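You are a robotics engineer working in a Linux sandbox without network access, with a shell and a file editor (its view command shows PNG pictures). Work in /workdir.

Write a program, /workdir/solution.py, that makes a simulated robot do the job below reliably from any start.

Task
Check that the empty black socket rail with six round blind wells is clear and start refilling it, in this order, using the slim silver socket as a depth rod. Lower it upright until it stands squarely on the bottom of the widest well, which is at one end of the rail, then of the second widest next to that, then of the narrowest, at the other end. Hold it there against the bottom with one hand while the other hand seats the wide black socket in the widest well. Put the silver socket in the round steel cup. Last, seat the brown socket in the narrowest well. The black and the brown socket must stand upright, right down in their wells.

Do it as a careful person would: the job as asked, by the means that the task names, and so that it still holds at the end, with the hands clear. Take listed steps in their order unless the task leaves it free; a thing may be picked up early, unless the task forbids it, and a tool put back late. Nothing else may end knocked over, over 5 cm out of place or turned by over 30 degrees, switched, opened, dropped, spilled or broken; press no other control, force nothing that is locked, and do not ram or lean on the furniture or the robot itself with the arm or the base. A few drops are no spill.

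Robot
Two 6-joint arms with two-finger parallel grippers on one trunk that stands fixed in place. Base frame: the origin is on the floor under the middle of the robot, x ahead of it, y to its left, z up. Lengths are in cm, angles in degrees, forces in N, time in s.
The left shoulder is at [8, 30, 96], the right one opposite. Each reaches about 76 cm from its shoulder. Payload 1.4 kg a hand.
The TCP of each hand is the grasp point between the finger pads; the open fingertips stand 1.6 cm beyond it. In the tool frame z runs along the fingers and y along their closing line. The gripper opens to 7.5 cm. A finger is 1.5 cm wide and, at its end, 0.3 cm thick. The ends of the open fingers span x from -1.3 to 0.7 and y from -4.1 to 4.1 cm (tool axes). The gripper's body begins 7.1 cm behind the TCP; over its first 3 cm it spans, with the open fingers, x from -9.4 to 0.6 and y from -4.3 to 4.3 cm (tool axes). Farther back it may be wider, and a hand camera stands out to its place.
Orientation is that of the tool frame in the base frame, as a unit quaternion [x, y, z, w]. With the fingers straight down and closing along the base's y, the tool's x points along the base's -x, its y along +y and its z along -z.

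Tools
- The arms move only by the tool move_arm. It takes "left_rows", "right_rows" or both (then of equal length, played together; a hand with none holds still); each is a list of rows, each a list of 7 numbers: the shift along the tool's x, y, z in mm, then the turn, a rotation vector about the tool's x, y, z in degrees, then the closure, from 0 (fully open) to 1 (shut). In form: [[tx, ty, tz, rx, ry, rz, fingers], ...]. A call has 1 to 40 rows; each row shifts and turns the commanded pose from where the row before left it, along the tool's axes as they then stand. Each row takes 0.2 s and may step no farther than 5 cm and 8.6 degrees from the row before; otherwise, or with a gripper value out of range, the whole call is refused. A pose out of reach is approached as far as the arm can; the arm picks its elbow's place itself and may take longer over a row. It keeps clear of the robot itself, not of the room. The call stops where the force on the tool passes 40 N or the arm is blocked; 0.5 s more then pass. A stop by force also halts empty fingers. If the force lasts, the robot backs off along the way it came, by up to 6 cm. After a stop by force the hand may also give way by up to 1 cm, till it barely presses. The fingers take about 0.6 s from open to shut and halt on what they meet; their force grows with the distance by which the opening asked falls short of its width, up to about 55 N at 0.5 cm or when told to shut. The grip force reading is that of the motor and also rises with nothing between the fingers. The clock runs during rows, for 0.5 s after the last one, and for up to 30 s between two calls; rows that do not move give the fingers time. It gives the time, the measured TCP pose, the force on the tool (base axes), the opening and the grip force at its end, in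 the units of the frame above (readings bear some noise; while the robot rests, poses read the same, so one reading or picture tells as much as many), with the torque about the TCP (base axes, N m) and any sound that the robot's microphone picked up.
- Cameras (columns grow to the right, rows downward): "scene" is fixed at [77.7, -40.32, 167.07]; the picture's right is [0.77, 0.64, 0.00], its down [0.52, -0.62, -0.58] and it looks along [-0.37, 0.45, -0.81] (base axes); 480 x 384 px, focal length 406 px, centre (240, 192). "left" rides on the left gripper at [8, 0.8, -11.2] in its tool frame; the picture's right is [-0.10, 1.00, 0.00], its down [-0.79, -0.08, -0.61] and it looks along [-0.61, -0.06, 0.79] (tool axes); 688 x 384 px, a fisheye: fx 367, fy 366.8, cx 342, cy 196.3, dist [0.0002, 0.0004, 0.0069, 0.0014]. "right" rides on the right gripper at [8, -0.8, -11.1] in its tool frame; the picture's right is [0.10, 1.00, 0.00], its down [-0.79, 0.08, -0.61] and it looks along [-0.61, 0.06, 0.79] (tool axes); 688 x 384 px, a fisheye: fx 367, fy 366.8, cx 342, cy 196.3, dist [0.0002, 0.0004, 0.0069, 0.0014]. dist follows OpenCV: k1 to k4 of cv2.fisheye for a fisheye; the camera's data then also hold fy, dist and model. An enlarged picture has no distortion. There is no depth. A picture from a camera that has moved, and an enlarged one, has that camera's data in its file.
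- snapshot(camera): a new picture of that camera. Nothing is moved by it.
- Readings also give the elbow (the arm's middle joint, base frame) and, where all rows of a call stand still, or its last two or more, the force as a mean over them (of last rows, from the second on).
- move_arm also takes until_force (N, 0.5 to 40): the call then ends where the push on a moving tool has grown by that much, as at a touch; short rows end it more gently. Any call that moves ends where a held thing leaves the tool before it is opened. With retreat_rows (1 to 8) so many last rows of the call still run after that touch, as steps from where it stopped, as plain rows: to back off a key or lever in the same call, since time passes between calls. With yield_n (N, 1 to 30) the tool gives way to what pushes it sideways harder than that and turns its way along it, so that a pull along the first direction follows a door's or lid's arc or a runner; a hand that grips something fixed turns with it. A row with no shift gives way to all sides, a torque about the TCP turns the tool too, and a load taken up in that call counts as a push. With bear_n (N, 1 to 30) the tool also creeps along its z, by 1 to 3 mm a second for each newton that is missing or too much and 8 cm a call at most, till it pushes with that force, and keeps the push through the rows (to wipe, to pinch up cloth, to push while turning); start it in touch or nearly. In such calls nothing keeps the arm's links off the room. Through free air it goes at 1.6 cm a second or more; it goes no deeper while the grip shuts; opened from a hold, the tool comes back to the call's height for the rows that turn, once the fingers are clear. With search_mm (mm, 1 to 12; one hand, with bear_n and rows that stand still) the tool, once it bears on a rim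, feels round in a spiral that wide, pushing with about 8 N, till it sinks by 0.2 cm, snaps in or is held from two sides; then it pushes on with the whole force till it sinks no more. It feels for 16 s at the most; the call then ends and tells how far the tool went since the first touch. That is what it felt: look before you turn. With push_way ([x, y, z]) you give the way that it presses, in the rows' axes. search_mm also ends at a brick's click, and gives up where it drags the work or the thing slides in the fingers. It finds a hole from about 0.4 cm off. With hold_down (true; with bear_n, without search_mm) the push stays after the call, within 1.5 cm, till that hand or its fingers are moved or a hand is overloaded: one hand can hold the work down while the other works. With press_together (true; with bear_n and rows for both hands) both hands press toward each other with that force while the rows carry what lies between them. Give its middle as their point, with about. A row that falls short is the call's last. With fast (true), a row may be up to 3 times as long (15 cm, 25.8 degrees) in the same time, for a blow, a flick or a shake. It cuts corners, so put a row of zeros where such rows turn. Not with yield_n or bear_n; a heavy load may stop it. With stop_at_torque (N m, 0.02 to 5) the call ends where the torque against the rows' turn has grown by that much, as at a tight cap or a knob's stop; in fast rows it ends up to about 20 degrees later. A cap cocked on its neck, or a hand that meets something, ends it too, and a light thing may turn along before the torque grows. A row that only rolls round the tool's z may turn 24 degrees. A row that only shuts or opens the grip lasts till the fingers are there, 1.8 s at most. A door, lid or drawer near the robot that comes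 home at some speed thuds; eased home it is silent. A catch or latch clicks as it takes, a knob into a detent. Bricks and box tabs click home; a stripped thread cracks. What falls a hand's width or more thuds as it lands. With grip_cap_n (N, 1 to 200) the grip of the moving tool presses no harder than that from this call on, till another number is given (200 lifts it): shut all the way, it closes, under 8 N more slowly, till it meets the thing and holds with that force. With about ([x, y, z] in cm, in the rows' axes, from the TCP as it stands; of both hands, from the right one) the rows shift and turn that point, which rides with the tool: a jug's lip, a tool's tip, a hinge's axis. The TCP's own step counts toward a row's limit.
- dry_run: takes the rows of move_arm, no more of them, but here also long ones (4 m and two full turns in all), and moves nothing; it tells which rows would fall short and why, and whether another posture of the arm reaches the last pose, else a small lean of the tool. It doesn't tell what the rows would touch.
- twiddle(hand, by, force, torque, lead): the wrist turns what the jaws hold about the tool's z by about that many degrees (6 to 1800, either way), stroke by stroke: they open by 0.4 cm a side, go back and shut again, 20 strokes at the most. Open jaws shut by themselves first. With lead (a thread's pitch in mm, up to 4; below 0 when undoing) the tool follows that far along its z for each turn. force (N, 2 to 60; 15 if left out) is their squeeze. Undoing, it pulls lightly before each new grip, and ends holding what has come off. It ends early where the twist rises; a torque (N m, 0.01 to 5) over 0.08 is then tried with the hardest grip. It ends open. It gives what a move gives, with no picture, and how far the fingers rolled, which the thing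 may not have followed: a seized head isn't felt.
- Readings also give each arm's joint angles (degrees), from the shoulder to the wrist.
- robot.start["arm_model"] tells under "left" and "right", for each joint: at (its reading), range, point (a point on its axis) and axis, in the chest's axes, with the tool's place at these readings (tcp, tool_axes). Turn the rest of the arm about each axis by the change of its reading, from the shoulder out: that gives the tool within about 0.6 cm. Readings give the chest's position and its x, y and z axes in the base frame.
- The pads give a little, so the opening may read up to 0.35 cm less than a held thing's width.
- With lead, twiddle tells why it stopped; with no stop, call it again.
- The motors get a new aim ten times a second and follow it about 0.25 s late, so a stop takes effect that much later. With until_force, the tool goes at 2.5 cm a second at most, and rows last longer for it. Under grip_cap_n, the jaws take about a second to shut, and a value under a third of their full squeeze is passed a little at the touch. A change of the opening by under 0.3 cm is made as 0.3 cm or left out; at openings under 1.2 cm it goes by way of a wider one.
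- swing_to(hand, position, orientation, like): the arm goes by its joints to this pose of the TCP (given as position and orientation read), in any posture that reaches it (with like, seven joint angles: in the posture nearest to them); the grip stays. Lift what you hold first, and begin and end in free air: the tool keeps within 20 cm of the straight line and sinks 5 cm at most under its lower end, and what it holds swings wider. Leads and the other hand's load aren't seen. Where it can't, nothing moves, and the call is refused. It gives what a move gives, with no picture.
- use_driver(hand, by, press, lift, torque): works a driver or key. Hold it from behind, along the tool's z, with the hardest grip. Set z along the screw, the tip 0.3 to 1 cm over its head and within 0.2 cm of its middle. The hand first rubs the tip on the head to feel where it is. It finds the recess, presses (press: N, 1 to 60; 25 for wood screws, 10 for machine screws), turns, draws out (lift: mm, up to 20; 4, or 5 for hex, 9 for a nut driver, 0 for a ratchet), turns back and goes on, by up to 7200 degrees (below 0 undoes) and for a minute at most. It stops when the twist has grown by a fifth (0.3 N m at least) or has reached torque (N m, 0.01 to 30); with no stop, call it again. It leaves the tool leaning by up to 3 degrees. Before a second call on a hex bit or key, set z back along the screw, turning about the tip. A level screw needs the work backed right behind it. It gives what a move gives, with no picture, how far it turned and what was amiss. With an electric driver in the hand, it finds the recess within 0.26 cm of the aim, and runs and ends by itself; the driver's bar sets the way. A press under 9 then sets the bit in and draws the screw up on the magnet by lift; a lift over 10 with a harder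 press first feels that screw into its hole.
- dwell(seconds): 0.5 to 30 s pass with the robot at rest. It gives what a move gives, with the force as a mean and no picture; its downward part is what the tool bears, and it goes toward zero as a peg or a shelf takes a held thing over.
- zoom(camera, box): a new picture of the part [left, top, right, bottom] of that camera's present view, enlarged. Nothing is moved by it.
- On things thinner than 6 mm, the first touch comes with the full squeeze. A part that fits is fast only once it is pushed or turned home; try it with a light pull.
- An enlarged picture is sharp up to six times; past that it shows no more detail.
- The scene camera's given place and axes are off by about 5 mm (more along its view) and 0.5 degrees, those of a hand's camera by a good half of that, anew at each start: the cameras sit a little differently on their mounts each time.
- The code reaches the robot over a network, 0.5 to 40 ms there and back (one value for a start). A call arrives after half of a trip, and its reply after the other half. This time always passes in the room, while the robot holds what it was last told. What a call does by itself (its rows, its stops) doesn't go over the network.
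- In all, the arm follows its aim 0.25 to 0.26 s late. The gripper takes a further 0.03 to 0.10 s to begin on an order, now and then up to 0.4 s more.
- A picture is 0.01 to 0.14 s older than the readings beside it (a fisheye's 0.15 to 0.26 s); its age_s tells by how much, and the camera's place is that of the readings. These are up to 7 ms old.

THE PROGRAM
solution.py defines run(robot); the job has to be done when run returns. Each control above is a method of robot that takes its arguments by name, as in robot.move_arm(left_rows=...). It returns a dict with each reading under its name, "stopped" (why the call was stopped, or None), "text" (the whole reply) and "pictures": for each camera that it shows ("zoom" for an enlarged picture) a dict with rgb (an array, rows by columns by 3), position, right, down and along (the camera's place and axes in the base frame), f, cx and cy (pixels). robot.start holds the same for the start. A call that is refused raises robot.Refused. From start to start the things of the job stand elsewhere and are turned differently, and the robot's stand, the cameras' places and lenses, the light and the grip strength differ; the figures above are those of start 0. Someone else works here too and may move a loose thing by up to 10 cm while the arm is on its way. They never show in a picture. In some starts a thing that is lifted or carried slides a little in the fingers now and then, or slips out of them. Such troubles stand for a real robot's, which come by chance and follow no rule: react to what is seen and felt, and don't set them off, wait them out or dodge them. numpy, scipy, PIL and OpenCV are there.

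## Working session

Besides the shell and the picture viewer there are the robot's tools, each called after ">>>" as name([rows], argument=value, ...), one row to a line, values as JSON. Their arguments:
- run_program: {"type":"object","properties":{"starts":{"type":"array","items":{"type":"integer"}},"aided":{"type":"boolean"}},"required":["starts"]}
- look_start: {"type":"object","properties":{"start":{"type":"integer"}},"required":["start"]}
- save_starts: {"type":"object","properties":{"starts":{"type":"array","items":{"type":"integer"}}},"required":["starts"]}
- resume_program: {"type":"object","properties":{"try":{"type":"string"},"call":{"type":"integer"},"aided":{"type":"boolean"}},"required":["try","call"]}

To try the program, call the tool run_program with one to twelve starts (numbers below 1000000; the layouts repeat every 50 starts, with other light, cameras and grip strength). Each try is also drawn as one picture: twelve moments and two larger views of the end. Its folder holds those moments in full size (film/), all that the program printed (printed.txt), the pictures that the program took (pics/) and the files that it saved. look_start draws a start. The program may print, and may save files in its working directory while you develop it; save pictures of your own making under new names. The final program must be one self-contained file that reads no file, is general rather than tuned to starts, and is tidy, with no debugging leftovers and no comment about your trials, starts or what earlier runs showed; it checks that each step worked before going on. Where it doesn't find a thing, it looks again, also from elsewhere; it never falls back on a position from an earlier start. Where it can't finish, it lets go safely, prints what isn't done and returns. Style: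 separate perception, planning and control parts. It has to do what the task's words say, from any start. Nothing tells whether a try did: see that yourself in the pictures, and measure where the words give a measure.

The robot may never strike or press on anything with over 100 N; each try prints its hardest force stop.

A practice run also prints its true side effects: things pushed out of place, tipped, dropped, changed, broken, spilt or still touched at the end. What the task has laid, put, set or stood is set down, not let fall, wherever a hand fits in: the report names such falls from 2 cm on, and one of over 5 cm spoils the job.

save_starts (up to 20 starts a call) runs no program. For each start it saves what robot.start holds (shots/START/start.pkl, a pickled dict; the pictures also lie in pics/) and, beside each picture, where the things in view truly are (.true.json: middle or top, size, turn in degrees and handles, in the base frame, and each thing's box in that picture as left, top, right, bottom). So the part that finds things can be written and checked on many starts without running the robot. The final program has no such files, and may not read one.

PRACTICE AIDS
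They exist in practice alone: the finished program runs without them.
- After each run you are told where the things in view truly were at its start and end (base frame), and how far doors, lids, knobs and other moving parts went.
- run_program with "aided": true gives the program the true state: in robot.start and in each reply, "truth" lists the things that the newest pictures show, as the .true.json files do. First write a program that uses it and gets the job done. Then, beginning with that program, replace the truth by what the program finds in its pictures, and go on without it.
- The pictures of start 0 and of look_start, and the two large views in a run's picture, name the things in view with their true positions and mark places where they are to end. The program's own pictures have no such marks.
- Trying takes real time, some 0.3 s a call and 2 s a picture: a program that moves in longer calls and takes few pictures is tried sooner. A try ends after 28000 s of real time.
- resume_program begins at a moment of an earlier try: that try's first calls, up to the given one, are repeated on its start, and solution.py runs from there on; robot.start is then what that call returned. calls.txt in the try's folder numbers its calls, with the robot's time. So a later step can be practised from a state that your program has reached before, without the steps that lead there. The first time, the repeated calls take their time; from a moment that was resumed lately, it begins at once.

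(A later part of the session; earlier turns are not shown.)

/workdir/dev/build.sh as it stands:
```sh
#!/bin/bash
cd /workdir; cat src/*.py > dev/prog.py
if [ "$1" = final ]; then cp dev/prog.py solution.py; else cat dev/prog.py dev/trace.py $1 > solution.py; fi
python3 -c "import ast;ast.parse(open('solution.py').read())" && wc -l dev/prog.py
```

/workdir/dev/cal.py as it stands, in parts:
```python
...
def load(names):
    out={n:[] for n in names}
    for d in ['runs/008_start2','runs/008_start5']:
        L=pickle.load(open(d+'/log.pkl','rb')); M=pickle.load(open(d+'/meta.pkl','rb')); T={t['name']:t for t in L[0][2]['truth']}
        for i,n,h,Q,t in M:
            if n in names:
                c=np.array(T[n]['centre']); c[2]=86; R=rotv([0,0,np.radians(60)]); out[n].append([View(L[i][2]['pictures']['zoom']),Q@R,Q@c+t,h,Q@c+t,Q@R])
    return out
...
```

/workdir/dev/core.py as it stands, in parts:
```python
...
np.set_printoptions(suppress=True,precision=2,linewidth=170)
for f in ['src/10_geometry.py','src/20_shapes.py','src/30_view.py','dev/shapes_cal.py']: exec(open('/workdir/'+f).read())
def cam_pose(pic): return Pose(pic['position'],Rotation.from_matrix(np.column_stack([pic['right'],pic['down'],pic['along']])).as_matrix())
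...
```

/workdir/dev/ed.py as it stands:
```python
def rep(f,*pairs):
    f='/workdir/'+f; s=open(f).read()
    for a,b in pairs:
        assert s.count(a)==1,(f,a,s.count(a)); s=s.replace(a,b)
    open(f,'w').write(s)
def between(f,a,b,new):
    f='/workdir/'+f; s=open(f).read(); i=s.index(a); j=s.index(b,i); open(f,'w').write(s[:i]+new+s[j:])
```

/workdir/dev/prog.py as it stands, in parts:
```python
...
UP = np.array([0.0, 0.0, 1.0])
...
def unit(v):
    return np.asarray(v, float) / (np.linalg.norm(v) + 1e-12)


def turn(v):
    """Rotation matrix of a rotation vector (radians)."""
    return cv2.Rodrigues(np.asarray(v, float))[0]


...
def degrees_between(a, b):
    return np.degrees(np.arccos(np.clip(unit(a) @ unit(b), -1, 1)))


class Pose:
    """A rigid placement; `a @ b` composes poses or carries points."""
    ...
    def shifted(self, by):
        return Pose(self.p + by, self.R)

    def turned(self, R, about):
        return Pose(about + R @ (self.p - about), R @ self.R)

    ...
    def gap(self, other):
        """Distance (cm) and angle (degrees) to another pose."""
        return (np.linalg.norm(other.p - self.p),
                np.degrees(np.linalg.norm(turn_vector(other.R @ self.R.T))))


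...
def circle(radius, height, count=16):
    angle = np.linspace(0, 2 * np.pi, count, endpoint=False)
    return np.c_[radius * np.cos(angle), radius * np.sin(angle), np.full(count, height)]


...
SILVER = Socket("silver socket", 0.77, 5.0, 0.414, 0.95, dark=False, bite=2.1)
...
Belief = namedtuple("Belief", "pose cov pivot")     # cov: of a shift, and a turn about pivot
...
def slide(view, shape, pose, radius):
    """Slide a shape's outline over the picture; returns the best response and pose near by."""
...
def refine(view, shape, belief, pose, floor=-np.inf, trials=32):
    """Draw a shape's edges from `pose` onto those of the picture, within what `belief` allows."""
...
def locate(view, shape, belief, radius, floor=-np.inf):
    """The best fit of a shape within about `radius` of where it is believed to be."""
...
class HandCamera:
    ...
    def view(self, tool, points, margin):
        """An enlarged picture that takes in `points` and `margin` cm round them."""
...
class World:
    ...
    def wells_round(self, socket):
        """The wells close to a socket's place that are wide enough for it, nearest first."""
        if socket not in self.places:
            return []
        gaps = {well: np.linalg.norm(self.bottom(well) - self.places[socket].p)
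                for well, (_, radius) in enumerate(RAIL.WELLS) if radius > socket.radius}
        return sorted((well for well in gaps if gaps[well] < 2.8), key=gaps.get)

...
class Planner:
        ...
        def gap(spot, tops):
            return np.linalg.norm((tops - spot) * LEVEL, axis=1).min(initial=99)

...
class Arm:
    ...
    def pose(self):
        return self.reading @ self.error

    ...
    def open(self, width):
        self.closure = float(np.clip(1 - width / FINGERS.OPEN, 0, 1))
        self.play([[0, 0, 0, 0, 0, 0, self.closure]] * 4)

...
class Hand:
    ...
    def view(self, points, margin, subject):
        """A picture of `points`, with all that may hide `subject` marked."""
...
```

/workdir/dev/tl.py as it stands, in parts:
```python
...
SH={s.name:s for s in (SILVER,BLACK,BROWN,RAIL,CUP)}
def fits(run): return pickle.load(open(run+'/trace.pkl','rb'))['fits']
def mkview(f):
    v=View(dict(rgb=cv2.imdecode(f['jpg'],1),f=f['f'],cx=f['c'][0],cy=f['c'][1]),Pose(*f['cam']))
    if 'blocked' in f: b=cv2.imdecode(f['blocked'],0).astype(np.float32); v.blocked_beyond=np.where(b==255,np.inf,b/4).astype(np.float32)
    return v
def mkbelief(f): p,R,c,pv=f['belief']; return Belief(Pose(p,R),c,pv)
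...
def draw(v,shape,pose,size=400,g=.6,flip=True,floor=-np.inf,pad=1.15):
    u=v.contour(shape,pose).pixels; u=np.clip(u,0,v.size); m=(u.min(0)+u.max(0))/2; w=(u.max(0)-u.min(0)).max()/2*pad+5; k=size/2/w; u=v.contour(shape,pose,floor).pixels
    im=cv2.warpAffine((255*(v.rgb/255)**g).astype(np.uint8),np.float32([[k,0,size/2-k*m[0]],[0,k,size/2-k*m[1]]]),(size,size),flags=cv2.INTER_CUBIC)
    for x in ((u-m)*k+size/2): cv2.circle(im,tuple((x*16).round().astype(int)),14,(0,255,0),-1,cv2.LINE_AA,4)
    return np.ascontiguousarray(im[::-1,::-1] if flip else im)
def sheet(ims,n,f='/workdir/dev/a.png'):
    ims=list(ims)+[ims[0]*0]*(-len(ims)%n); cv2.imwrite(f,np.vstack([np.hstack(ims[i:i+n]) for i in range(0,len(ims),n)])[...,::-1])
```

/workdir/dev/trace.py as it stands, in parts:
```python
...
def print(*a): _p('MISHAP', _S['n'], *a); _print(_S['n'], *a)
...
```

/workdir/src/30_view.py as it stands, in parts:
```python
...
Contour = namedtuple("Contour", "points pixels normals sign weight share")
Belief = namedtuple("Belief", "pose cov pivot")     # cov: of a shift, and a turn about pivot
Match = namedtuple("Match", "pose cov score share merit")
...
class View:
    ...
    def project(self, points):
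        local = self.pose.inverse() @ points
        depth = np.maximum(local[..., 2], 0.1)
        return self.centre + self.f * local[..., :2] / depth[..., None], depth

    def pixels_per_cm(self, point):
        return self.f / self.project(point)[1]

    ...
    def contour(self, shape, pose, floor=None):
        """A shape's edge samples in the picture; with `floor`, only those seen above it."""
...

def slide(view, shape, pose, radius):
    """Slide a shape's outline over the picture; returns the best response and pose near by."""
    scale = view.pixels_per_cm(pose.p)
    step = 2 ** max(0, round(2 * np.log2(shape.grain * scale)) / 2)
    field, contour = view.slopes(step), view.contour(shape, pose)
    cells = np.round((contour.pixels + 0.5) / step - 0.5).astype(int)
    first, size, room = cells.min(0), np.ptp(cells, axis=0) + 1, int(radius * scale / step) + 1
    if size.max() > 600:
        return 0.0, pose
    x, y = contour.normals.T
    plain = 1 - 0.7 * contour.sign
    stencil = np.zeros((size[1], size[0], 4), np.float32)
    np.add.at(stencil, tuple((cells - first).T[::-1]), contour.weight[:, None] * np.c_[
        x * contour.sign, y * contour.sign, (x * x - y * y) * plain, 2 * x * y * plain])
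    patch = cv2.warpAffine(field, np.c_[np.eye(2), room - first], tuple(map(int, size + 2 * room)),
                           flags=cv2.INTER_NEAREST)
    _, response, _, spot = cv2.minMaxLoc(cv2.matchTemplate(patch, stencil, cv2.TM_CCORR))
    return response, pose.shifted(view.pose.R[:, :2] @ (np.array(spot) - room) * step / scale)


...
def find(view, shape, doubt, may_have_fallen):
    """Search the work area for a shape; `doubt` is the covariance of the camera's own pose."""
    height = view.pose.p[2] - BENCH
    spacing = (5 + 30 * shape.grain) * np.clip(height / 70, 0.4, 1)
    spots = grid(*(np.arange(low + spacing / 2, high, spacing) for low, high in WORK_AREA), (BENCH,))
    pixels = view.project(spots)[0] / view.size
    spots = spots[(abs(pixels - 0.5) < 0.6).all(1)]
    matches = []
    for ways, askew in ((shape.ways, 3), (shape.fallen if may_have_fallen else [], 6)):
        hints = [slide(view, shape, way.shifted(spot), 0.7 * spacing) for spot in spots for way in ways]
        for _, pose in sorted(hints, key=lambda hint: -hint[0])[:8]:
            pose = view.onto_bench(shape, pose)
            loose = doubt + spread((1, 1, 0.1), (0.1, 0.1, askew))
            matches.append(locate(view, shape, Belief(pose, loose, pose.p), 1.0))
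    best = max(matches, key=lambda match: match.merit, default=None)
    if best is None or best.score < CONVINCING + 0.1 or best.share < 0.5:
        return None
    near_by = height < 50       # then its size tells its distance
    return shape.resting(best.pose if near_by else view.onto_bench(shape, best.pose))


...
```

View /workdir/dev/a.png

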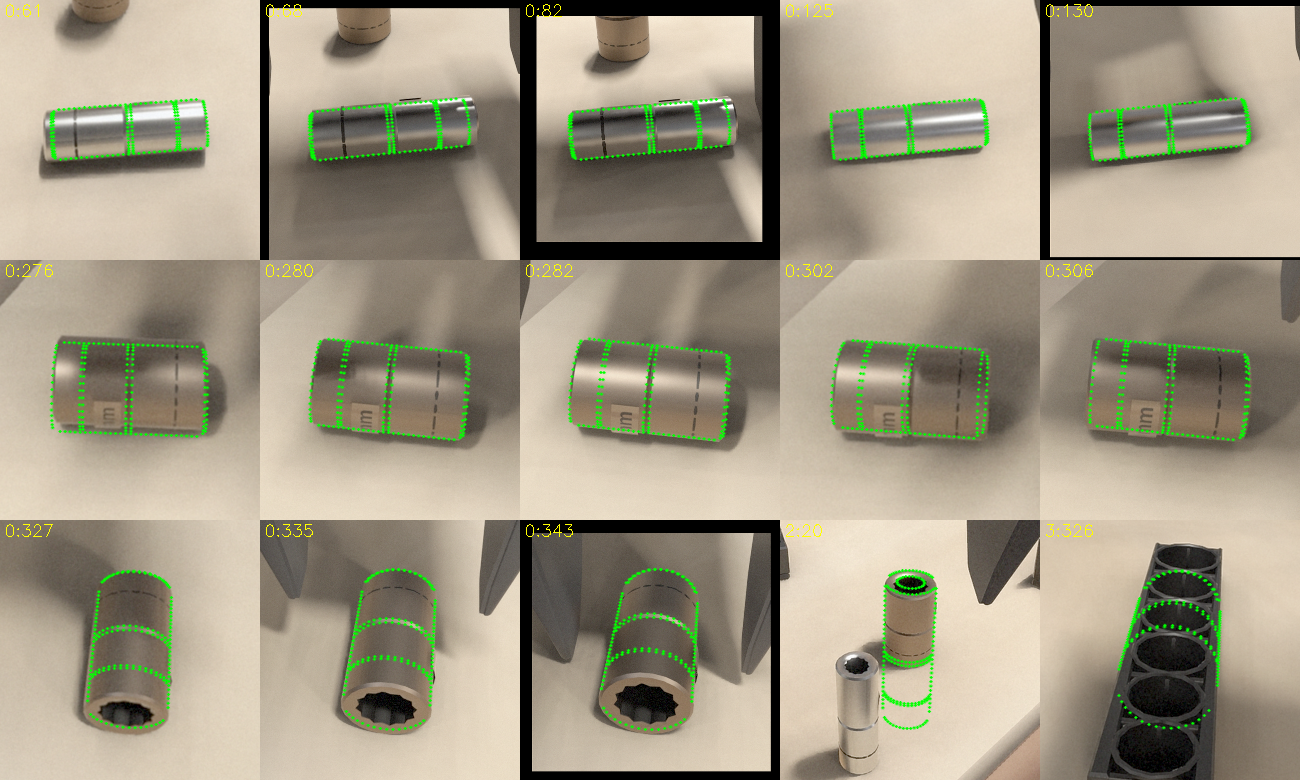

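```bash
cd /workdir && du -sh runs; ls runs | tr '\n' ' '; df -h /workdir | tail -1; cat > dev/v15.py <<'E'
from tl import *
f=[f for f in fits('runs/022_start2') if f['n']==20][0]
v=mkview(f); b=mkbelief(f); print(f['radius'],b.pose.p, np.sqrt(np.diag(b.cov)))
cv2.imwrite('dev/a.png', np.hstack([draw(v,SILVER,b.pose,size=500,pad=3,g=1),draw(v,SILVER,Pose(*f['pose']),size=500,pad=3,g=1)])[...,::-1])
for dx in (-3,-2,-1,0,1,2,3):
    print([f'{slide(v,SILVER,b.pose.shifted((dx,dy,0)),0.7)[0]:.2f}' for dy in (-4,-3,-2,-1,0,1,2,3)])
E
python3 dev/v15.py
```

```text
7.7G	runs
002_start1 004_start0 005_start0 006_start0 006_start1 006_start2 007_start5 008_start2 008_start5 009_start1 010_start1 011_start1 012_start0 013_start22 013_start37 013_start9 014_start0 014_start22 015_start1 015_start2 015_start3 015_start4 015_start7 015_start9 016_start10 016_start11 016_start12 016_start13 016_start17 016_start27 016_start3 016_start5 016_start6 016_start8 017_start12 017_start13 017_start14 017_start3 017_start6 017_start8 018_start13 018_start15 018_start16 018_start18 018_start19 018_start20 018_start3 018_start6 019_start21 019_start23 019_start24 019_start25 019_start26 019_start28 019_start29 019_start30 019_start31 019_start32 020_start33 020_start34 020_start35 020_start36 020_start37 020_start38 020_start39 020_start51 020_start54 020_start57 020_start58 020_start67 021_start19 021_start25 021_start28 021_start51 021_start54 021_start58 022_start0 022_start2 022_start3 /dev/vda        252G  9.2G   73G  12% /
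6.5 [39.45  4.71 86.  ] [2.27 2.27 2.06 0.08 0.08 0.08]
['0.06', '0.06', '0.09', '0.06', '0.13', '0.24', '0.19', '0.08']
['0.05', '0.11', '0.09', '0.12', '0.23', '0.27', '0.29', '0.21']
['0.22', '0.11', '0.18', '0.16', '0.09', '0.25', '0.26', '0.13']
['0.30', '0.57', '0.57', '0.18', '0.05', '0.06', '0.11', '0.13']
['0.58', '0.58', '0.58', '0.16', '0.16', '0.01', '0.04', '0.05']
['0.18', '0.59', '0.20', '0.16', '0.04', '0.01', '0.01', '-0.03']
['0.19', '0.20', '0.20', '0.04', '0.01', '0.01', '0.00', '-0.01']
```

View /workdir/dev/a.png

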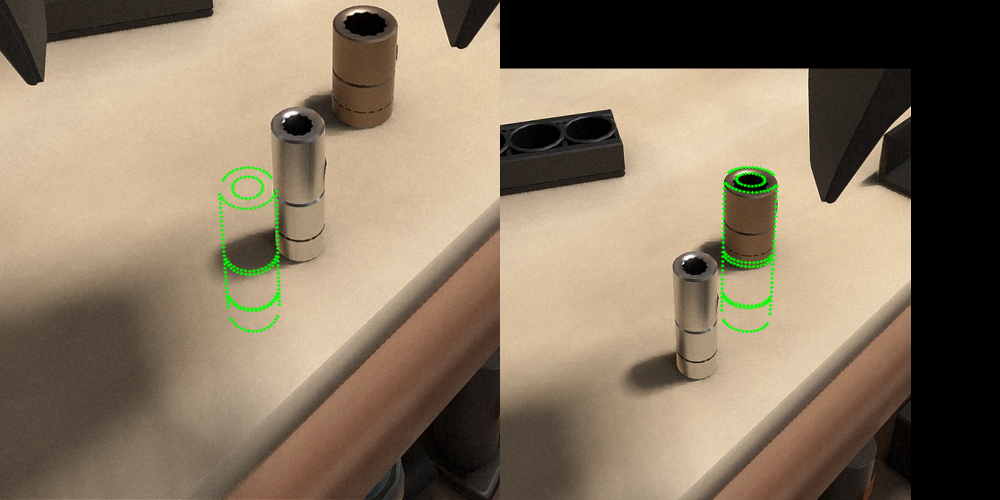

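```bash
cd /workdir && cat > dev/v15.py <<'E'
from tl import *
f=[f for f in fits('runs/022_start2') if f['n']==20][0]
v=mkview(f); belief=b=mkbelief(f); view=v; shape=SILVER; radius=f['radius']
samples = np.random.default_rng(0).standard_normal((16, 6)) @ np.linalg.cholesky(belief.cov).T
sight = unit(belief.pose.p - view.pose.p)
starts = []
for sample in samples:
    guess = belief.pose.turned(turn(sample[3:]), belief.pose.p).shifted(sight * (sample[:3] @ sight))
    r,p=slide(view, shape, guess, radius); m=refine(view,shape,belief,p)
    print(f'{r:.2f}',p.p,f'd {sample[:3]@sight:.1f} lean {p.lean:.1f} -> {m.score:.2f} {m.share:.2f} {m.merit:.2f}',m.pose.p)
E
python3 dev/v15.py
```

```text
0.49 [38.78  3.39 88.12] d -0.8 lean 2.5 -> 0.84 1.00 0.83 [39.86  2.34 86.78]
0.56 [39.81 -0.89 89.84] d 1.7 lean 6.3 -> 0.25 1.00 0.20 [39.92 -0.79 89.96]
0.53 [38.7   0.44 90.58] d -0.3 lean 4.1 -> 0.30 1.00 0.25 [40.06 -0.95 89.21]
0.47 [38.96  0.93 90.3 ] d -0.3 lean 6.8 -> 0.27 1.00 0.23 [39.95 -0.83 89.21]
0.56 [39.87 -1.16 89.5 ] d 2.1 lean 4.6 -> 0.27 0.99 0.20 [40.88 -2.06 88.73]
0.51 [38.47  0.86 90.43] d -0.6 lean 2.6 -> 0.27 1.00 0.23 [39.99 -0.89 88.99]
0.48 [38.26  2.05 91.04] d -1.9 lean 8.8 -> 0.39 1.00 0.32 [38.52  1.68 90.3 ]
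0.46 [38.56 -0.1  89.79] d 0.3 lean 6.7 -> 0.32 1.00 0.26 [40.73 -2.24 87.91]
0.49 [38.82 -0.04 90.35] d 0.2 lean 5.4 -> 0.25 1.00 0.20 [39.14  0.25 90.45]
0.50 [37.89  2.18 91.49] d -2.4 lean 6.2 -> 0.29 1.00 0.23 [37.56  2.32 91.46]
0.48 [37.49  1.59 91.25] d -2.2 lean 2.7 -> 0.32 1.00 0.27 [40.22 -1.24 88.49]
0.42 [38.38  0.19 90.77] d -0.5 lean 9.9 -> 0.31 0.96 0.24 [41.17 -2.41 87.83]
0.50 [38.18  0.93 91.19] d -1.3 lean 6.6 -> 0.25 1.00 0.20 [39.75 -0.59 89.56]
0.50 [37.75  1.45 91.38] d -2.0 lean 3.3 -> 0.24 1.00 0.19 [39.18  0.19 90.42]
0.52 [37.62  2.62 91.44] d -2.9 lean 6.7 -> 0.41 1.00 0.34 [37.29  2.64 91.13]
0.49 [38.17  0.76 90.83] d -1.0 lean 3.5 -> 0.25 1.00 0.20 [39.75 -0.58 89.53]
```

```bash
cd /workdir && cat > dev/mkset.py <<'E'
from tl import *
# first sightings (wide search) and a sample of close ones, kept for offline tests
wide,close=[],[]
rng=np.random.default_rng(0)
for run in sorted(glob.glob('runs/019*')+glob.glob('runs/020*')+glob.glob('runs/018*')):
    fs=fits(run)
    bad={int(l.split()[0]) for l in open(run+'/trace.txt') if 'FAIL' in l}
    for f in fs:
        if f['kind']=='sight' and f['n'] not in bad:
            f['run']=run
            if f['radius']>4.5: wide.append(f)
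            elif rng.random()<(0.25 if f['shape']=='brown socket' else 0.06): close.append(f)
pickle.dump((wide,close),open('/tmp/sets.pkl','wb'))
import collections
print(collections.Counter(f['shape'] for f in wide),collections.Counter(f['shape'] for f in close))
E
python3 dev/mkset.py; ls -la /tmp/sets.pkl
```

```text
Counter({'silver socket': 75, 'black socket': 34, 'socket rail': 31, 'brown socket': 25, 'steel cup': 20}) Counter({'brown socket': 37, 'socket rail': 30, 'silver socket': 27, 'black socket': 5, 'steel cup': 4})
-rw-r--r-- 1 agent agent 162952554 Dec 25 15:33 /tmp/sets.pkl
```

```bash
cd /workdir && cat > dev/t_loc.py <<'E'
from tl import *
import prog, multiprocessing as mp, collections
cv2.setNumThreads(1)
wide,close=pickle.load(open('/tmp/sets.pkl','rb'))
def one(k):
    f=wide[k]; v=mkview(f); b=mkbelief(f); T=Pose(*f['pose']); s=SH[f['shape']]; rng=np.random.default_rng(k); out=[]
    for j in range(4):
        for _ in range(50):
            P=T.turned(turn(np.radians(2.5)*rng.standard_normal(3)),b.pivot).shifted(1.2*rng.standard_normal(3))
            if np.linalg.norm(P.p-T.p)<5: break
        t=time.process_time(); m=locate(v,s,Belief(P,b.cov,b.pivot),f['radius'],f['floor'])
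        out.append((f['shape'],np.linalg.norm(m.pose.p-T.p)<1.0,m.score,time.process_time()-t,k,j))
    return out
if __name__=='__main__':
    with mp.Pool(2) as p: res=sum(p.map(one,range(len(wide))),[])
    for name in SH:
        r=[x for x in res if x[0]==name]
        print(name,len(r),'wrong',[(x[4],round(float(x[2]),2)) for x in r if not x[1]],'weak',sum(x[1] and x[2]<0.42 for x in r),f't {np.mean([x[3] for x in r]):.2f}')
E
export OMP_NUM_THREADS=1 OPENBLAS_NUM_THREADS=1; time python3 dev/t_loc.py
```

```text
silver socket 300 wrong [(0, 0.47), (0, 0.43), (2, 0.38), (26, 0.33), (50, 0.55), (76, 0.46), (84, 0.55), (108, 0.55), (108, 0.54), (120, 0.47), (129, 0.5), (135, 0.57), (135, 0.56), (141, 0.49), (164, 0.36), (164, 0.4), (166, 0.5)] weak 0 t 0.15
black socket 136 wrong [] weak 0 t 0.15
brown socket 100 wrong [] weak 0 t 0.15
socket rail 124 wrong [(1, 0.66), (14, 0.52), (61, 0.52), (61, 0.56), (107, 0.57), (107, 0.55), (179, 0.52)] weak 0 t 0.21
steel cup 80 wrong [(91, 0.56), (96, 0.31)] weak 0 t 0.12
real	1m3.805s
user	2m0.695s
sys	0m0.621s
```

```bash
cd /workdir && cp -r src /tmp/src_022 && python3 - <<'E'
import sys; sys.path.insert(0,'dev')
from ed import *
rep('src/30_view.py',
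('''def slide(view, shape, pose, radius):
    """Slide a shape's outline over the picture; returns the best response and pose near by."""''',
'''def slide(view, shape, pose, radius):
    """Slide a shape's outline over the picture near `pose`; returns the two best, distinct Hints."""'''),
('''        return 0.0, pose
    x, y = contour.normals.T''','''        return []
    x, y = contour.normals.T'''),
('''    _, response, _, spot = cv2.minMaxLoc(cv2.matchTemplate(patch, stencil, cv2.TM_CCORR))
    return response, pose.shifted(view.pose.R[:, :2] @ (np.array(spot) - room) * step / scale)
''','''    responses, hints = cv2.matchTemplate(patch, stencil, cv2.TM_CCORR), []
    for _ in range(2):
        _, response, _, spot = cv2.minMaxLoc(responses)
        hints.append(Hint(response, pose.shifted(view.pose.R[:, :2] @ (np.array(spot) - room) * step / scale)))
        cv2.circle(responses, spot, int(1.5 * scale / step), -1, -1)
    return hints


def shortlist(view, hints, count):
    """The poses of the best hints, but no more than three for any one spot in the picture."""
    poses = []
    for _, pose in sorted(hints, key=lambda hint: -hint.response):
        gaps = [np.linalg.norm(view.project(other.p)[0] - view.project(pose.p)[0]) for other in poses]
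        if np.sum(np.less(gaps, 1.5 * view.pixels_per_cm(pose.p))) < 3:
            poses.append(pose)
        if len(poses) == count:
            break
    return poses
'''),
('''Belief = namedtuple(''','''Hint = namedtuple("Hint", "response pose")
Belief = namedtuple('''),
('''    starts = []
    for sample in samples:
        guess = belief.pose.turned(turn(sample[3:]), belief.pose.p).shifted(sight * (sample[:3] @ sight))
        starts.append(slide(view, shape, guess, radius))
    starts = [belief.pose] + [pose for _, pose in sorted(starts, key=lambda start: -start[0])[:4]]
''','''    hints = []
    for sample in samples * np.linspace(0, 1, len(samples))[:, None] ** 0.5:
        guess = belief.pose.turned(turn(sample[3:]), belief.pose.p).shifted(sight * (sample[:3] @ sight))
        hints += slide(view, shape, guess, radius)
    starts = [belief.pose] + shortlist(view, hints, 9 if radius > 2 else 4)
'''),
('''        hints = [slide(view, shape, way.shifted(spot), 0.7 * spacing) for spot in spots for way in ways]
        for _, pose in sorted(hints, key=lambda hint: -hint[0])[:8]:
''','''        hints = [hint for spot, way in product(spots, ways)
                 for hint in slide(view, shape, way.shifted(spot), 0.7 * spacing)]
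        for pose in shortlist(view, hints, 10):
'''))
E
dev/build.sh >/dev/null; export OMP_NUM_THREADS=1 OPENBLAS_NUM_THREADS=1; time python3 dev/t_loc.py
```

```text
silver socket 300 wrong [(2, 0.39), (32, 0.53), (42, 0.55), (50, 0.53), (56, 0.49), (65, 0.54), (70, 0.53), (76, 0.46), (84, 0.56), (84, 0.56), (108, 0.53), (108, 0.55), (108, 0.57), (114, 0.47), (120, 0.48), (135, 0.57), (135, 0.55), (141, 0.5), (166, 0.6), (166, 0.48)] weak 0 t 0.21
black socket 136 wrong [] weak 0 t 0.20
brown socket 100 wrong [] weak 0 t 0.20
socket rail 124 wrong [(14, 0.41), (25, 0.65), (61, 0.52), (61, 0.6), (74, 0.53), (107, 0.55), (179, 0.52)] weak 0 t 0.30
steel cup 80 wrong [(91, 0.56), (96, 0.28)] weak 1 t 0.17
real	1m27.963s
user	2m44.755s
sys	0m0.603s
```

```bash
cd /workdir && python3 - <<'E'
import sys; sys.path.insert(0,'dev')
from ed import *
rep('dev/t_loc.py',("time.process_time()-t,k,j))","time.process_time()-t,k,j,m.pose))"),("    for name in SH:","""    bad=[x for x in res if not x[1]]; ims=[]
    for x in bad[:30]:
        f=wide[x[4]]; v=mkview(f); T=Pose(*f['pose']); im=draw(v,SH[x[0]],x[6],size=210,pad=1.5,g=.8)
        cv2.putText(im,f"{x[4]} {x[2]:.2f} d{v.project(x[6].p)[1]-v.project(T.p)[1]:.1f} {degrees_between(T.axis,x[6].axis):.0f}",(4,14),0,0.5,(255,0,0),1); ims.append(im)
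    if ims: sheet(ims,6)
    for name in SH:"""))
E
export OMP_NUM_THREADS=1 OPENBLAS_NUM_THREADS=1; python3 dev/t_loc.py >/dev/null
```

```text
(no output)
```

View /workdir/dev/a.png

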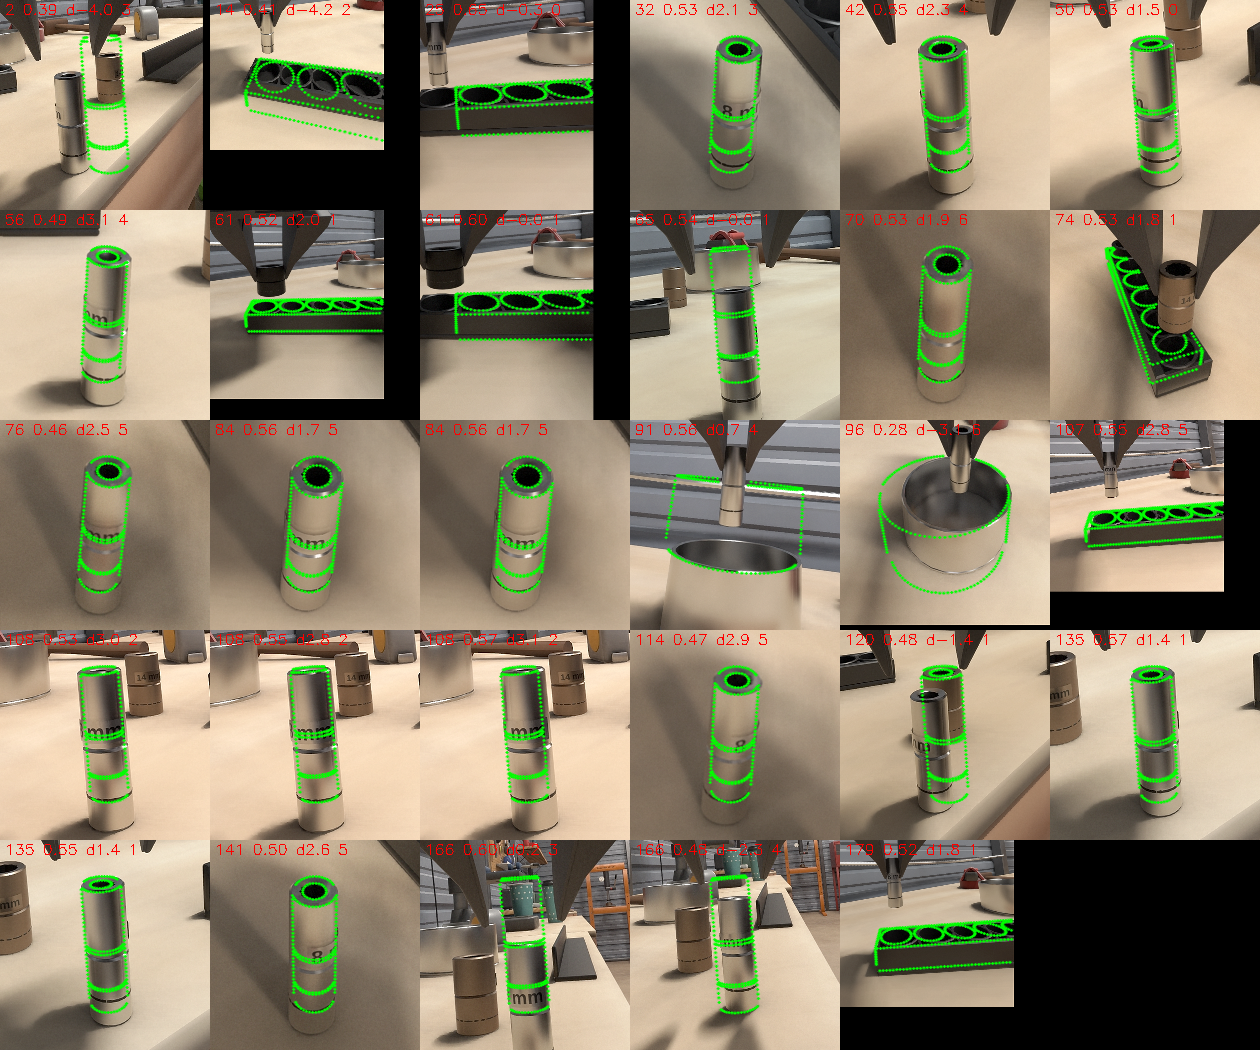

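```bash
cd /workdir && python3 - <<'E'
import sys; sys.path.insert(0,'dev')
from ed import *
between('src/30_view.py','def locate(','def find(','''def locate(view, shape, belief, radius, floor=-np.inf):
    """The best fit of a shape within about `radius` of where it is believed to be."""
    def best_fit(start, variants, radius, count):
        sight = unit(start.p - view.pose.p)
        hints = [hint for depth, swing in variants for hint in slide(
            view, shape, start.turned(turn(swing), start.p).shifted(depth * sight), radius)]
        return max((refine(view, shape, belief, pose, floor) for pose in [start] + shortlist(view, hints, count)),
                   key=lambda match: match.merit)

    def nearer_or_farther(start):
        return best_fit(start, [(depth, np.zeros(3)) for depth in np.linspace(-0.6, 0.6, 13) * radius], 1.0, 3)

    samples = np.random.default_rng(0).standard_normal((16, 6)) @ np.linalg.cholesky(belief.cov).T
    samples *= np.linspace(0, 1, len(samples))[:, None] ** 0.5
    sight = unit(belief.pose.p - view.pose.p)
    match = best_fit(belief.pose, [(s[:3] @ sight, s[3:]) for s in samples], radius, 9 if radius > 2 else 4)
    if radius > 2:
        match = nearer_or_farther(match.pose)
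    for pose in [match.pose.shifted(match.pose.R @ shift) for shift in shape.repeats]:
        rival = refine(view, shape, belief._replace(pose=pose), pose, floor)
        if rival.score > match.score + 0.06 and rival.share > 0.25:
            match = rival
    return match


''')
E
dev/build.sh >/dev/null; export OMP_NUM_THREADS=1 OPENBLAS_NUM_THREADS=1; time python3 dev/t_loc.py
```

```text
silver socket 300 wrong [(2, 0.39), (32, 0.53), (56, 0.5), (65, 0.62), (70, 0.53), (76, 0.46), (84, 0.56), (108, 0.54), (108, 0.56), (108, 0.55), (114, 0.48), (141, 0.49), (166, 0.6)] weak 0 t 0.30
black socket 136 wrong [] weak 0 t 0.29
brown socket 100 wrong [] weak 0 t 0.30
socket rail 124 wrong [(14, 0.53), (107, 0.56)] weak 0 t 0.43
steel cup 80 wrong [(91, 0.59)] weak 0 t 0.26
real	2m7.118s
user	3m59.052s
sys	0m0.838s
```

View /workdir/dev/a.png

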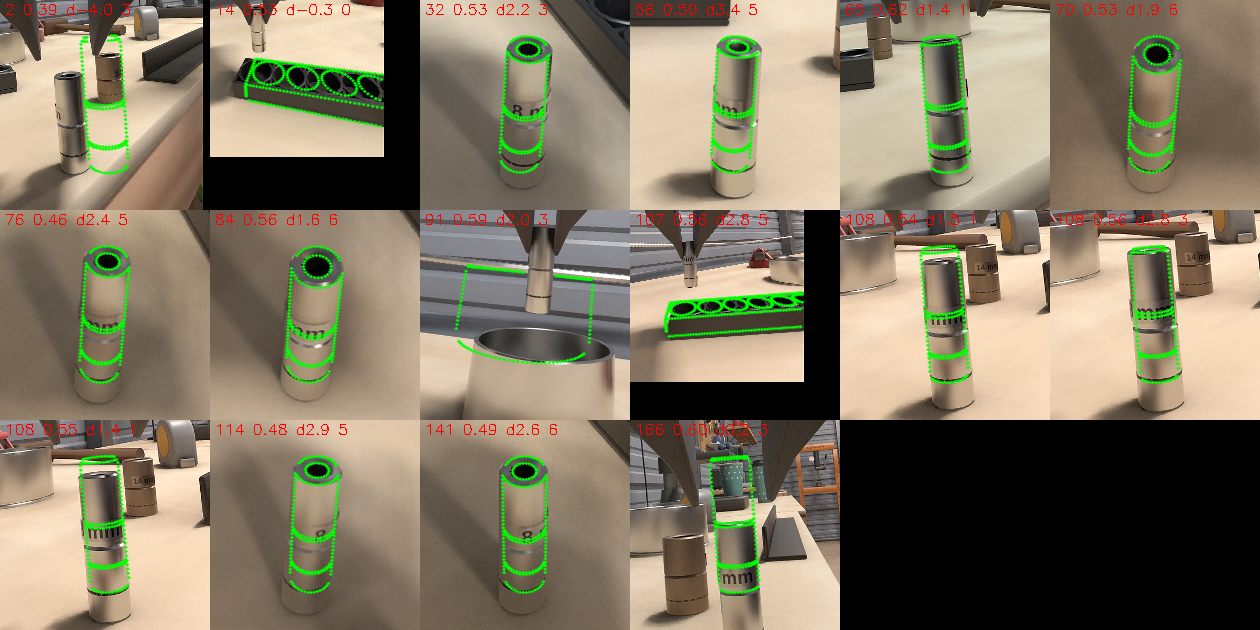

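```bash
cd /workdir && python3 - <<'E'
import sys; sys.path.insert(0,'dev')
from ed import *
between('src/30_view.py','def locate(','def find(','''def locate(view, shape, belief, radius, floor=-np.inf):
    """The best fit of a shape within about `radius` of where it is believed to be."""
    def best_of(poses):
        return max((refine(view, shape, belief, pose, floor) for pose in poses), key=lambda m: m.merit)

    def farther(pose, by):
        return pose.shifted(by * unit(pose.p - view.pose.p))

    samples = np.random.default_rng(0).standard_normal((16, 6)) @ np.linalg.cholesky(belief.cov).T
    guesses = [farther(belief.pose.turned(turn(sample[3:]), belief.pose.p), np.sum(sample[:3]) / 3 ** 0.5)
               for sample in samples * np.linspace(0, 1, len(samples))[:, None] ** 0.5]
    hints = [hint for guess in guesses for hint in slide(view, shape, guess, radius)]
    match = best_of([belief.pose] + shortlist(view, hints, 9 if radius > 2 else 4))
    if radius > 2:      # its distance is the least certain part
        guesses = [farther(Pose(match.pose.p, R), share * radius)
                   for R in (match.pose.R, belief.pose.R) for share in np.linspace(-0.6, 0.6, 9)]
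        match = best_of([match.pose] + [hint.pose for guess in guesses
                                        for hint in slide(view, shape, guess, 1.5)[:1]])
    for pose in [match.pose.shifted(match.pose.R @ shift) for shift in shape.repeats]:
        rival = refine(view, shape, belief._replace(pose=pose), pose, floor)
        if rival.score > match.score + 0.06 and rival.share > 0.25:
            match = rival
    return match


''')
rep('src/30_view.py',("np.sum(sample[:3]) / 3 ** 0.5)","sample[:3] @ view.pose.axis)"))
E
dev/build.sh >/dev/null; export OMP_NUM_THREADS=1 OPENBLAS_NUM_THREADS=1; time python3 dev/t_loc.py
```

```text
silver socket 300 wrong [(166, 0.6)] weak 0 t 0.54
black socket 136 wrong [] weak 0 t 0.54
brown socket 100 wrong [] weak 0 t 0.54
socket rail 124 wrong [] weak 0 t 0.78
steel cup 80 wrong [(91, 0.57)] weak 0 t 0.46
real	3m43.638s
user	7m5.002s
sys	0m0.705s
```

View /workdir/dev/a.png

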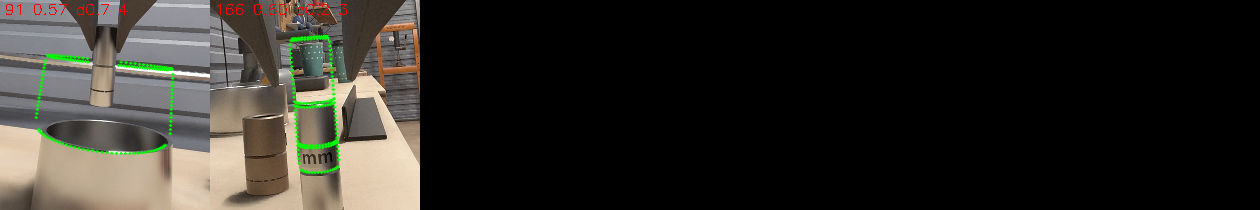

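```bash
cd /workdir && cat > dev/v16.py <<'E'
from tl import *
wide,close=pickle.load(open('/tmp/sets.pkl','rb'))
for k in (91,166):
    f=wide[k]; v=mkview(f); b=mkbelief(f); T=Pose(*f['pose']); s=SH[f['shape']]
    m=refine(v,s,b,T); print(f['run'],f['n'],m.score,m.share,m.merit,[round(h.response,2) for h in slide(v,s,T,0.5)],[round(h.response,2) for h in slide(v,s,T,6.5)], T.p-b.pose.p, f['radius'])
# grey channel variants for close fits
import collections
def score(f,w):
    v=mkview(f); v.gray=(v.rgb@np.float32(w)).astype(np.float32)
    return refine(v,SH[f['shape']],mkbelief(f),Pose(*f['pose']),f['floor']).score
for name in SH:
    fs=[f for f in close+wide[::3] if f['shape']==name]
    for w in ((1/3,1/3,1/3),(0,0.3,0.7),(0,0,1),(-0.4,0,1.4)):
        print(name,np.round(w,1),np.percentile([score(f,w) for f in fs],(0,10,50,90)))
E
python3 dev/v16.py
```

```text
runs/019_start29 250 0.6588861154842417 0.9999999999999997 0.6575413429423305 [0.72, -1.0] [0.72, 0.55] [ 0.01 -0.6   0.19] 4.685366066213211
runs/020_start54 170 0.931768636690999 1.0000000000000002 0.9310264147256692 [0.47, -1.0] [0.47, 0.36] [ 0.07 -0.1   0.02] 4.7963229582829525
silver socket [0.3 0.3 0.3] [0.64 0.75 0.83 0.9 ]
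silver socket [0.  0.3 0.7] [0.63 0.74 0.83 0.9 ]
silver socket [0 0 1] [0.63 0.73 0.84 0.9 ]
silver socket [-0.4  0.   1.4] [0.62 0.73 0.83 0.91]
black socket [0.3 0.3 0.3] [0.63 0.68 0.71 0.77]
black socket [0.  0.3 0.7] [0.63 0.68 0.71 0.77]
black socket [0 0 1] [0.63 0.68 0.71 0.77]
black socket [-0.4  0.   1.4] [0.63 0.68 0.72 0.77]
brown socket [0.3 0.3 0.3] [0.44 0.52 0.58 0.73]
brown socket [0.  0.3 0.7] [0.46 0.53 0.6  0.74]
brown socket [0 0 1] [0.47 0.54 0.61 0.74]
brown socket [-0.4  0.   1.4] [0.49 0.56 0.63 0.75]
socket rail [0.3 0.3 0.3] [0.65 0.69 0.81 0.9 ]
socket rail [0.  0.3 0.7] [0.65 0.69 0.81 0.9 ]
socket rail [0 0 1] [0.64 0.69 0.81 0.9 ]
socket rail [-0.4  0.   1.4] [0.64 0.69 0.81 0.91]
steel cup [0.3 0.3 0.3] [0.51 0.54 0.62 0.64]
steel cup [0.  0.3 0.7] [0.51 0.54 0.61 0.62]
steel cup [0 0 1] [0.52 0.54 0.6  0.62]
steel cup [-0.4  0.   1.4] [0.51 0.52 0.59 0.61]
```

```bash
cd /workdir && python3 - <<'E'
import glob,re,collections,numpy as np
d=collections.defaultdict(list); fails=[]
for r in sorted(glob.glob('runs/01[6-9]*')+glob.glob('runs/02[01]*')):
    for l in open(r+'/trace.txt'):
        m=re.search(r'sight . (\w+) +sc ([\d.]+) sh ([\d.]+) ppc +(\d+) tipz ([\d.]+)',l)
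        if m:
            if 'FAIL' in l: fails.append((r[5:],m[1],m[2],m[3],m[4]))
            else: d[m[1],float(m[5])>95].append((float(m[2]),r[5:]))
        m=re.search(r'seat\? (\w+) socket sc ([\d.]+)/([\d.]+)',l)
        if m: d['seat '+m[1],0].append((float(m[2]),r[5:]))
        m=re.search(r'grip +. (\w+) +sc ([\d.]+)/([\d.]+)',l)
        if m: d['grip '+m[1],0].append((max(float(m[2]),float(m[3])),r[5:]))
        m=re.search(r'find (\w+) \w+ .*sc ([\d.]+)',l)
        if m and 'None' not in l: d['find '+m[1],0].append((float(m[2]),r[5:]))
for k in sorted(d): print(k,len(d[k]),np.percentile([x[0] for x in d[k]],(0,2,10,50)).round(2),sorted(d[k])[0][1])
print(fails)
E
```

```text
('black', False) 255 [0.47 0.59 0.62 0.7 ] 018_start19
('black', True) 56 [0.62 0.66 0.68 0.74] 019_start25
('brown', False) 217 [0.44 0.49 0.53 0.58] 020_start35
('brown', True) 46 [0.52 0.52 0.62 0.71] 020_start33
('find black', 0) 80 [0.56 0.59 0.63 0.72] 017_start13
('find brown', 0) 77 [0.54 0.57 0.62 0.71] 020_start57
('find silver', 0) 72 [0.64 0.67 0.71 0.78] 020_start38
('find socket', 0) 90 [0.61 0.69 0.76 0.82] 019_start25
('find steel', 0) 89 [0.6  0.64 0.67 0.73] 019_start32
('grip black', 0) 462 [0.53 0.57 0.62 0.72] 021_start25
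('grip brown', 0) 228 [0.51 0.54 0.59 0.67] 019_start26
('grip silver', 0) 798 [0.68 0.73 0.77 0.84] 019_start26
('seat black', 0) 29 [0.62 0.62 0.64 0.75] 018_start16
('seat brown', 0) 29 [0.45 0.46 0.49 0.57] 019_start26
('silver', False) 482 [0.43 0.68 0.73 0.81] 018_start18
('silver', True) 95 [0.48 0.62 0.74 0.84] 016_start11
('socket', False) 1199 [0.45 0.61 0.65 0.78] 019_start31
('steel', False) 117 [0.5  0.5  0.54 0.61] 016_start3
[('016_start11', 'silver', '0.40', '0.76', '111'), ('016_start3', 'black', '0.02', '1.00', '89'), ('017_start13', 'silver', '0.35', '1.00', '85'), ('017_start3', 'socket', '0.40', '0.82', '34'), ('017_start3', 'socket', '0.36', '0.79', '33'), ('017_start3', 'socket', '0.36', '0.79', '32'), ('017_start3', 'socket', '0.35', '0.80', '29'), ('017_start3', 'socket', '0.35', '0.79', '31'), ('018_start13', 'black', '0.02', '1.00', '91'), ('018_start15', 'black', '0.01', '1.00', '87'), ('019_start21', 'black', '0.02', '1.00', '84'), ('019_start25', 'black', '0.01', '1.00', '81'), ('019_start26', 'socket', '0.38', '0.58', '56'), ('019_start28', 'socket', '0.65', '0.61', '29'), ('019_start32', 'socket', '0.36', '0.80', '49'), ('020_start38', 'brown', '0.03', '1.00', '87'), ('020_start58', 'silver', '0.87', '1.00', '48'), ('020_start58', 'silver', '0.86', '1.00', '48'), ('020_start58', 'silver', '0.88', '1.00', '49'), ('020_start58', 'silver', '0.87', '1.00', '49'), ('020_start58', 'silver', '0.87', '1.00', '49'), ('020_start58', 'silver', '0.88', '1.00', '48'), ('020_start67', 'black', '0.03', '1.00', '91'), ('021_start19', 'brown', '0.06', '1.00', '80'), ('021_start25', 'black', '0.05', '0.97', '37'), ('021_start28', 'socket', '0.78', '0.55', '45'), ('021_start51', 'brown', '0.05', '1.00', '93'), ('021_start58', 'black', '0.01', '1.00', '89')]
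```

```bash
cd /workdir && cat > dev/v17.py <<'E'
from tl import *
ims=[]
for run in ('016_start11','017_start13','017_start3','019_start26','019_start28','019_start32','021_start28','018_start18','019_start31'):
    run='runs/'+run
    L=[l for l in open(run+'/trace.txt') if ' sight ' in l and ('FAIL' in l or float(l.split(' sc ')[1].split()[0])<0.5) and 'black' not in l][:2]
    bad={int(l.split()[0]) for l in L}
    for l in L: print(run[5:],l[:150].strip())
    for f in fits(run):
        if f['kind']=='sight' and f['n'] in bad:
            v=mkview(f); s=SH[f['shape']]; b=mkbelief(f); m=locate(v,s,b,f['radius'],f['floor'])
            im=draw(v,s,m.pose,size=300,pad=1.2); cv2.putText(im,f"{run[5:]}:{f['n']} {m.score:.2f} r{f['radius']:.1f} d{m.pose.gap(b.pose)[0]:.1f}",(4,16),0,0.5,(255,0,0),1); ims.append(im)
sheet(ims,4)
E
python3 dev/v17.py
```

```text
016_start11 19 sight l silver sc 0.48 sh 1.00 ppc  55 tipz 96.65 d [-0.01 -0.39 -1.82] [-0.8  0.1 -0.1] err [-0.01 -0.39 -1.82] [ 0.5 -0.4 -0.5]
016_start11 22 sight l silver sc 0.40 sh 0.76 ppc 111 tipz 94.69 d [0. 0. 0.] [0. 0. 0.] err [ 0.08 -0.42 -1.82] [ 0.5 -0.4 -0.5] FAIL
017_start13 24 sight l silver sc 0.44 sh 0.90 ppc 101 tipz 94.81 d [-0.29  0.17  0.15] [-0.3  0.2  1.4] err [ 0.89 -1.37 -2.84] [-2.6  1.6  0.7]
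017_start13 27 sight l silver sc 0.44 sh 1.00 ppc  90 tipz 93.09 d [ 0.13 -0.1   0.53] [-0.1 -0.2 -0.2] err [ 1.   -1.47 -2.32] [-2.5  1.5  1. ]
017_start3 206 sight l socket sc 0.40 sh 0.82 ppc  34 tipz 91.60 d [0. 0. 0.] [0. 0. 0.] err [ 0.54  0.43 -0.52] [-2.5  0.1  2.8] FAIL
017_start3 221 sight l socket sc 0.36 sh 0.79 ppc  33 tipz 90.95 d [0. 0. 0.] [0. 0. 0.] err [ 0.32  0.27 -0.3 ] [-1.5  0.   1.7] FAIL
019_start26 195 sight r socket sc 0.38 sh 0.58 ppc  56 tipz 86.44 d [0. 0. 0.] [0. 0. 0.] err [-0.73  0.18  0.3 ] [-1.3 -0.1 -1.1] FAIL
019_start28 47 sight l socket sc 0.65 sh 0.61 ppc  29 tipz 90.96 d [0. 0. 0.] [0. 0. 0.] err [-1.75 -0.31  1.21] [-7.2 -4.6 -5.4] FAIL
019_start32 194 sight r socket sc 0.36 sh 0.80 ppc  49 tipz 86.39 d [0. 0. 0.] [0. 0. 0.] err [-0.08 -0.55 -0.72] [-2.8  2.5  0.1] FAIL
021_start28 428 sight l socket sc 0.78 sh 0.55 ppc  45 tipz 89.09 d [0. 0. 0.] [0. 0. 0.] err [ 1.79 -0.81  1.19] [ 9.3 -3.6  9.6] FAIL
018_start18 174 sight r silver sc 0.43 sh 1.00 ppc  96 tipz 89.60 d [ 0. -0. -0.] [ 0.  -0.   0.2] err [-0.67 -1.22  0.24] [-0.1 -1.  -1.3]
019_start31 206 sight r socket sc 0.45 sh 0.78 ppc  48 tipz 86.33 d [-0.01  0.    0.  ] [-0.  0. -0.] err [-0.56  1.27  1.1 ] [-0.1 -3.3  0.1]
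```

View /workdir/dev/a.png

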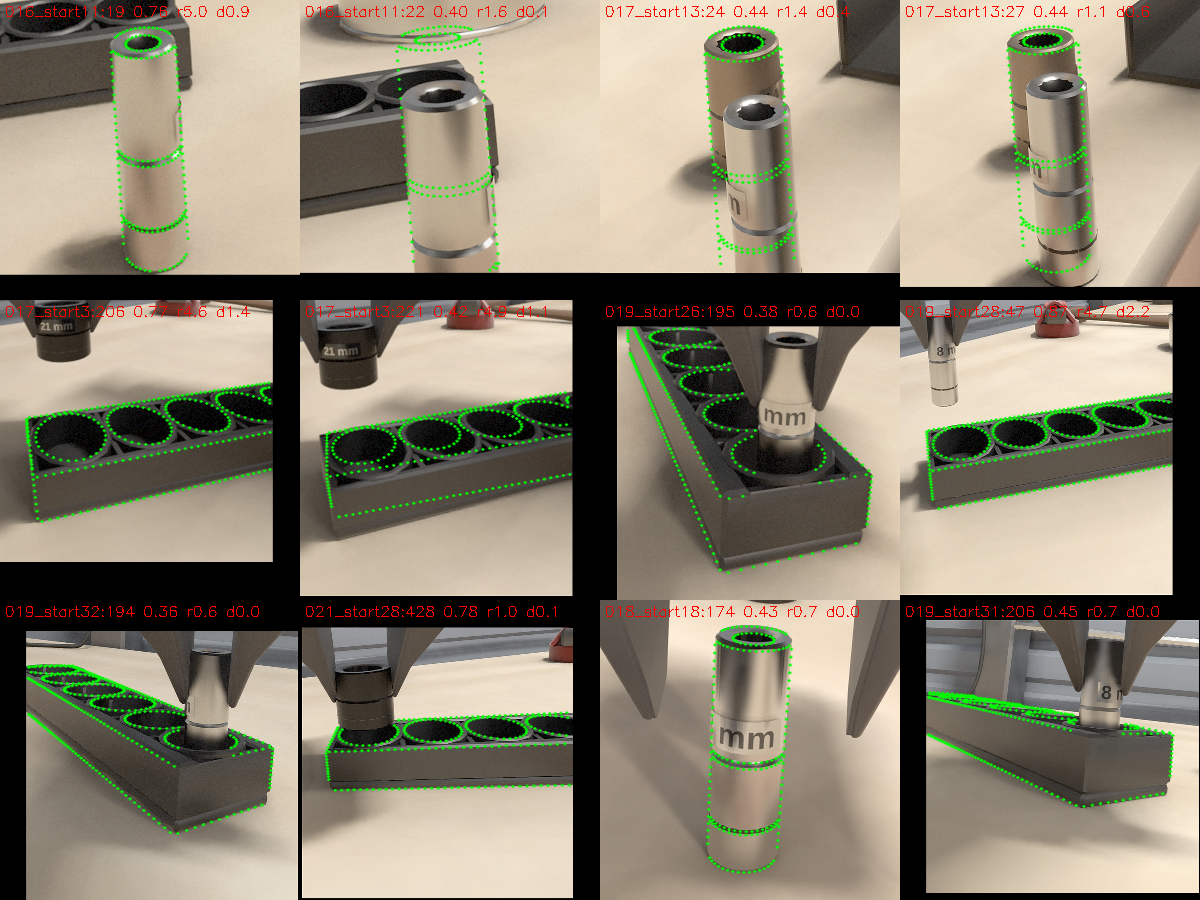

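```bash
cd /workdir && cat > dev/v18.py <<'E'
from tl import *
ims=[]
for run in ('022_start0','022_start2','022_start3'):
    for f in fits('runs/'+run):
        if f['kind']=='sight' and Pose(*f['pose']).lying and f['radius']>3:
            v=mkview(f); s=SH[f['shape']]; b=mkbelief(f); v.gray=(v.rgb@np.float32((0,.3,.7))).astype(np.float32)
            fl=b.pose@Pose(s.height*UP,turn([np.pi,0,0]))
            ms=[locate(v,s,b._replace(pose=p),f['radius']) for p in (b.pose,fl)]
            m=max(ms,key=lambda m:m.merit)
            im=draw(v,s,m.pose,size=210,pad=1.3); cv2.putText(im,f"{run[-1]}:{f['n']} {ms[0].score:.2f} {ms[1].score:.2f}",(4,16),0,0.5,(255,0,0),1); ims.append(im)
sheet(ims,6)
E
python3 dev/v18.py
```

```text
(no output)
```

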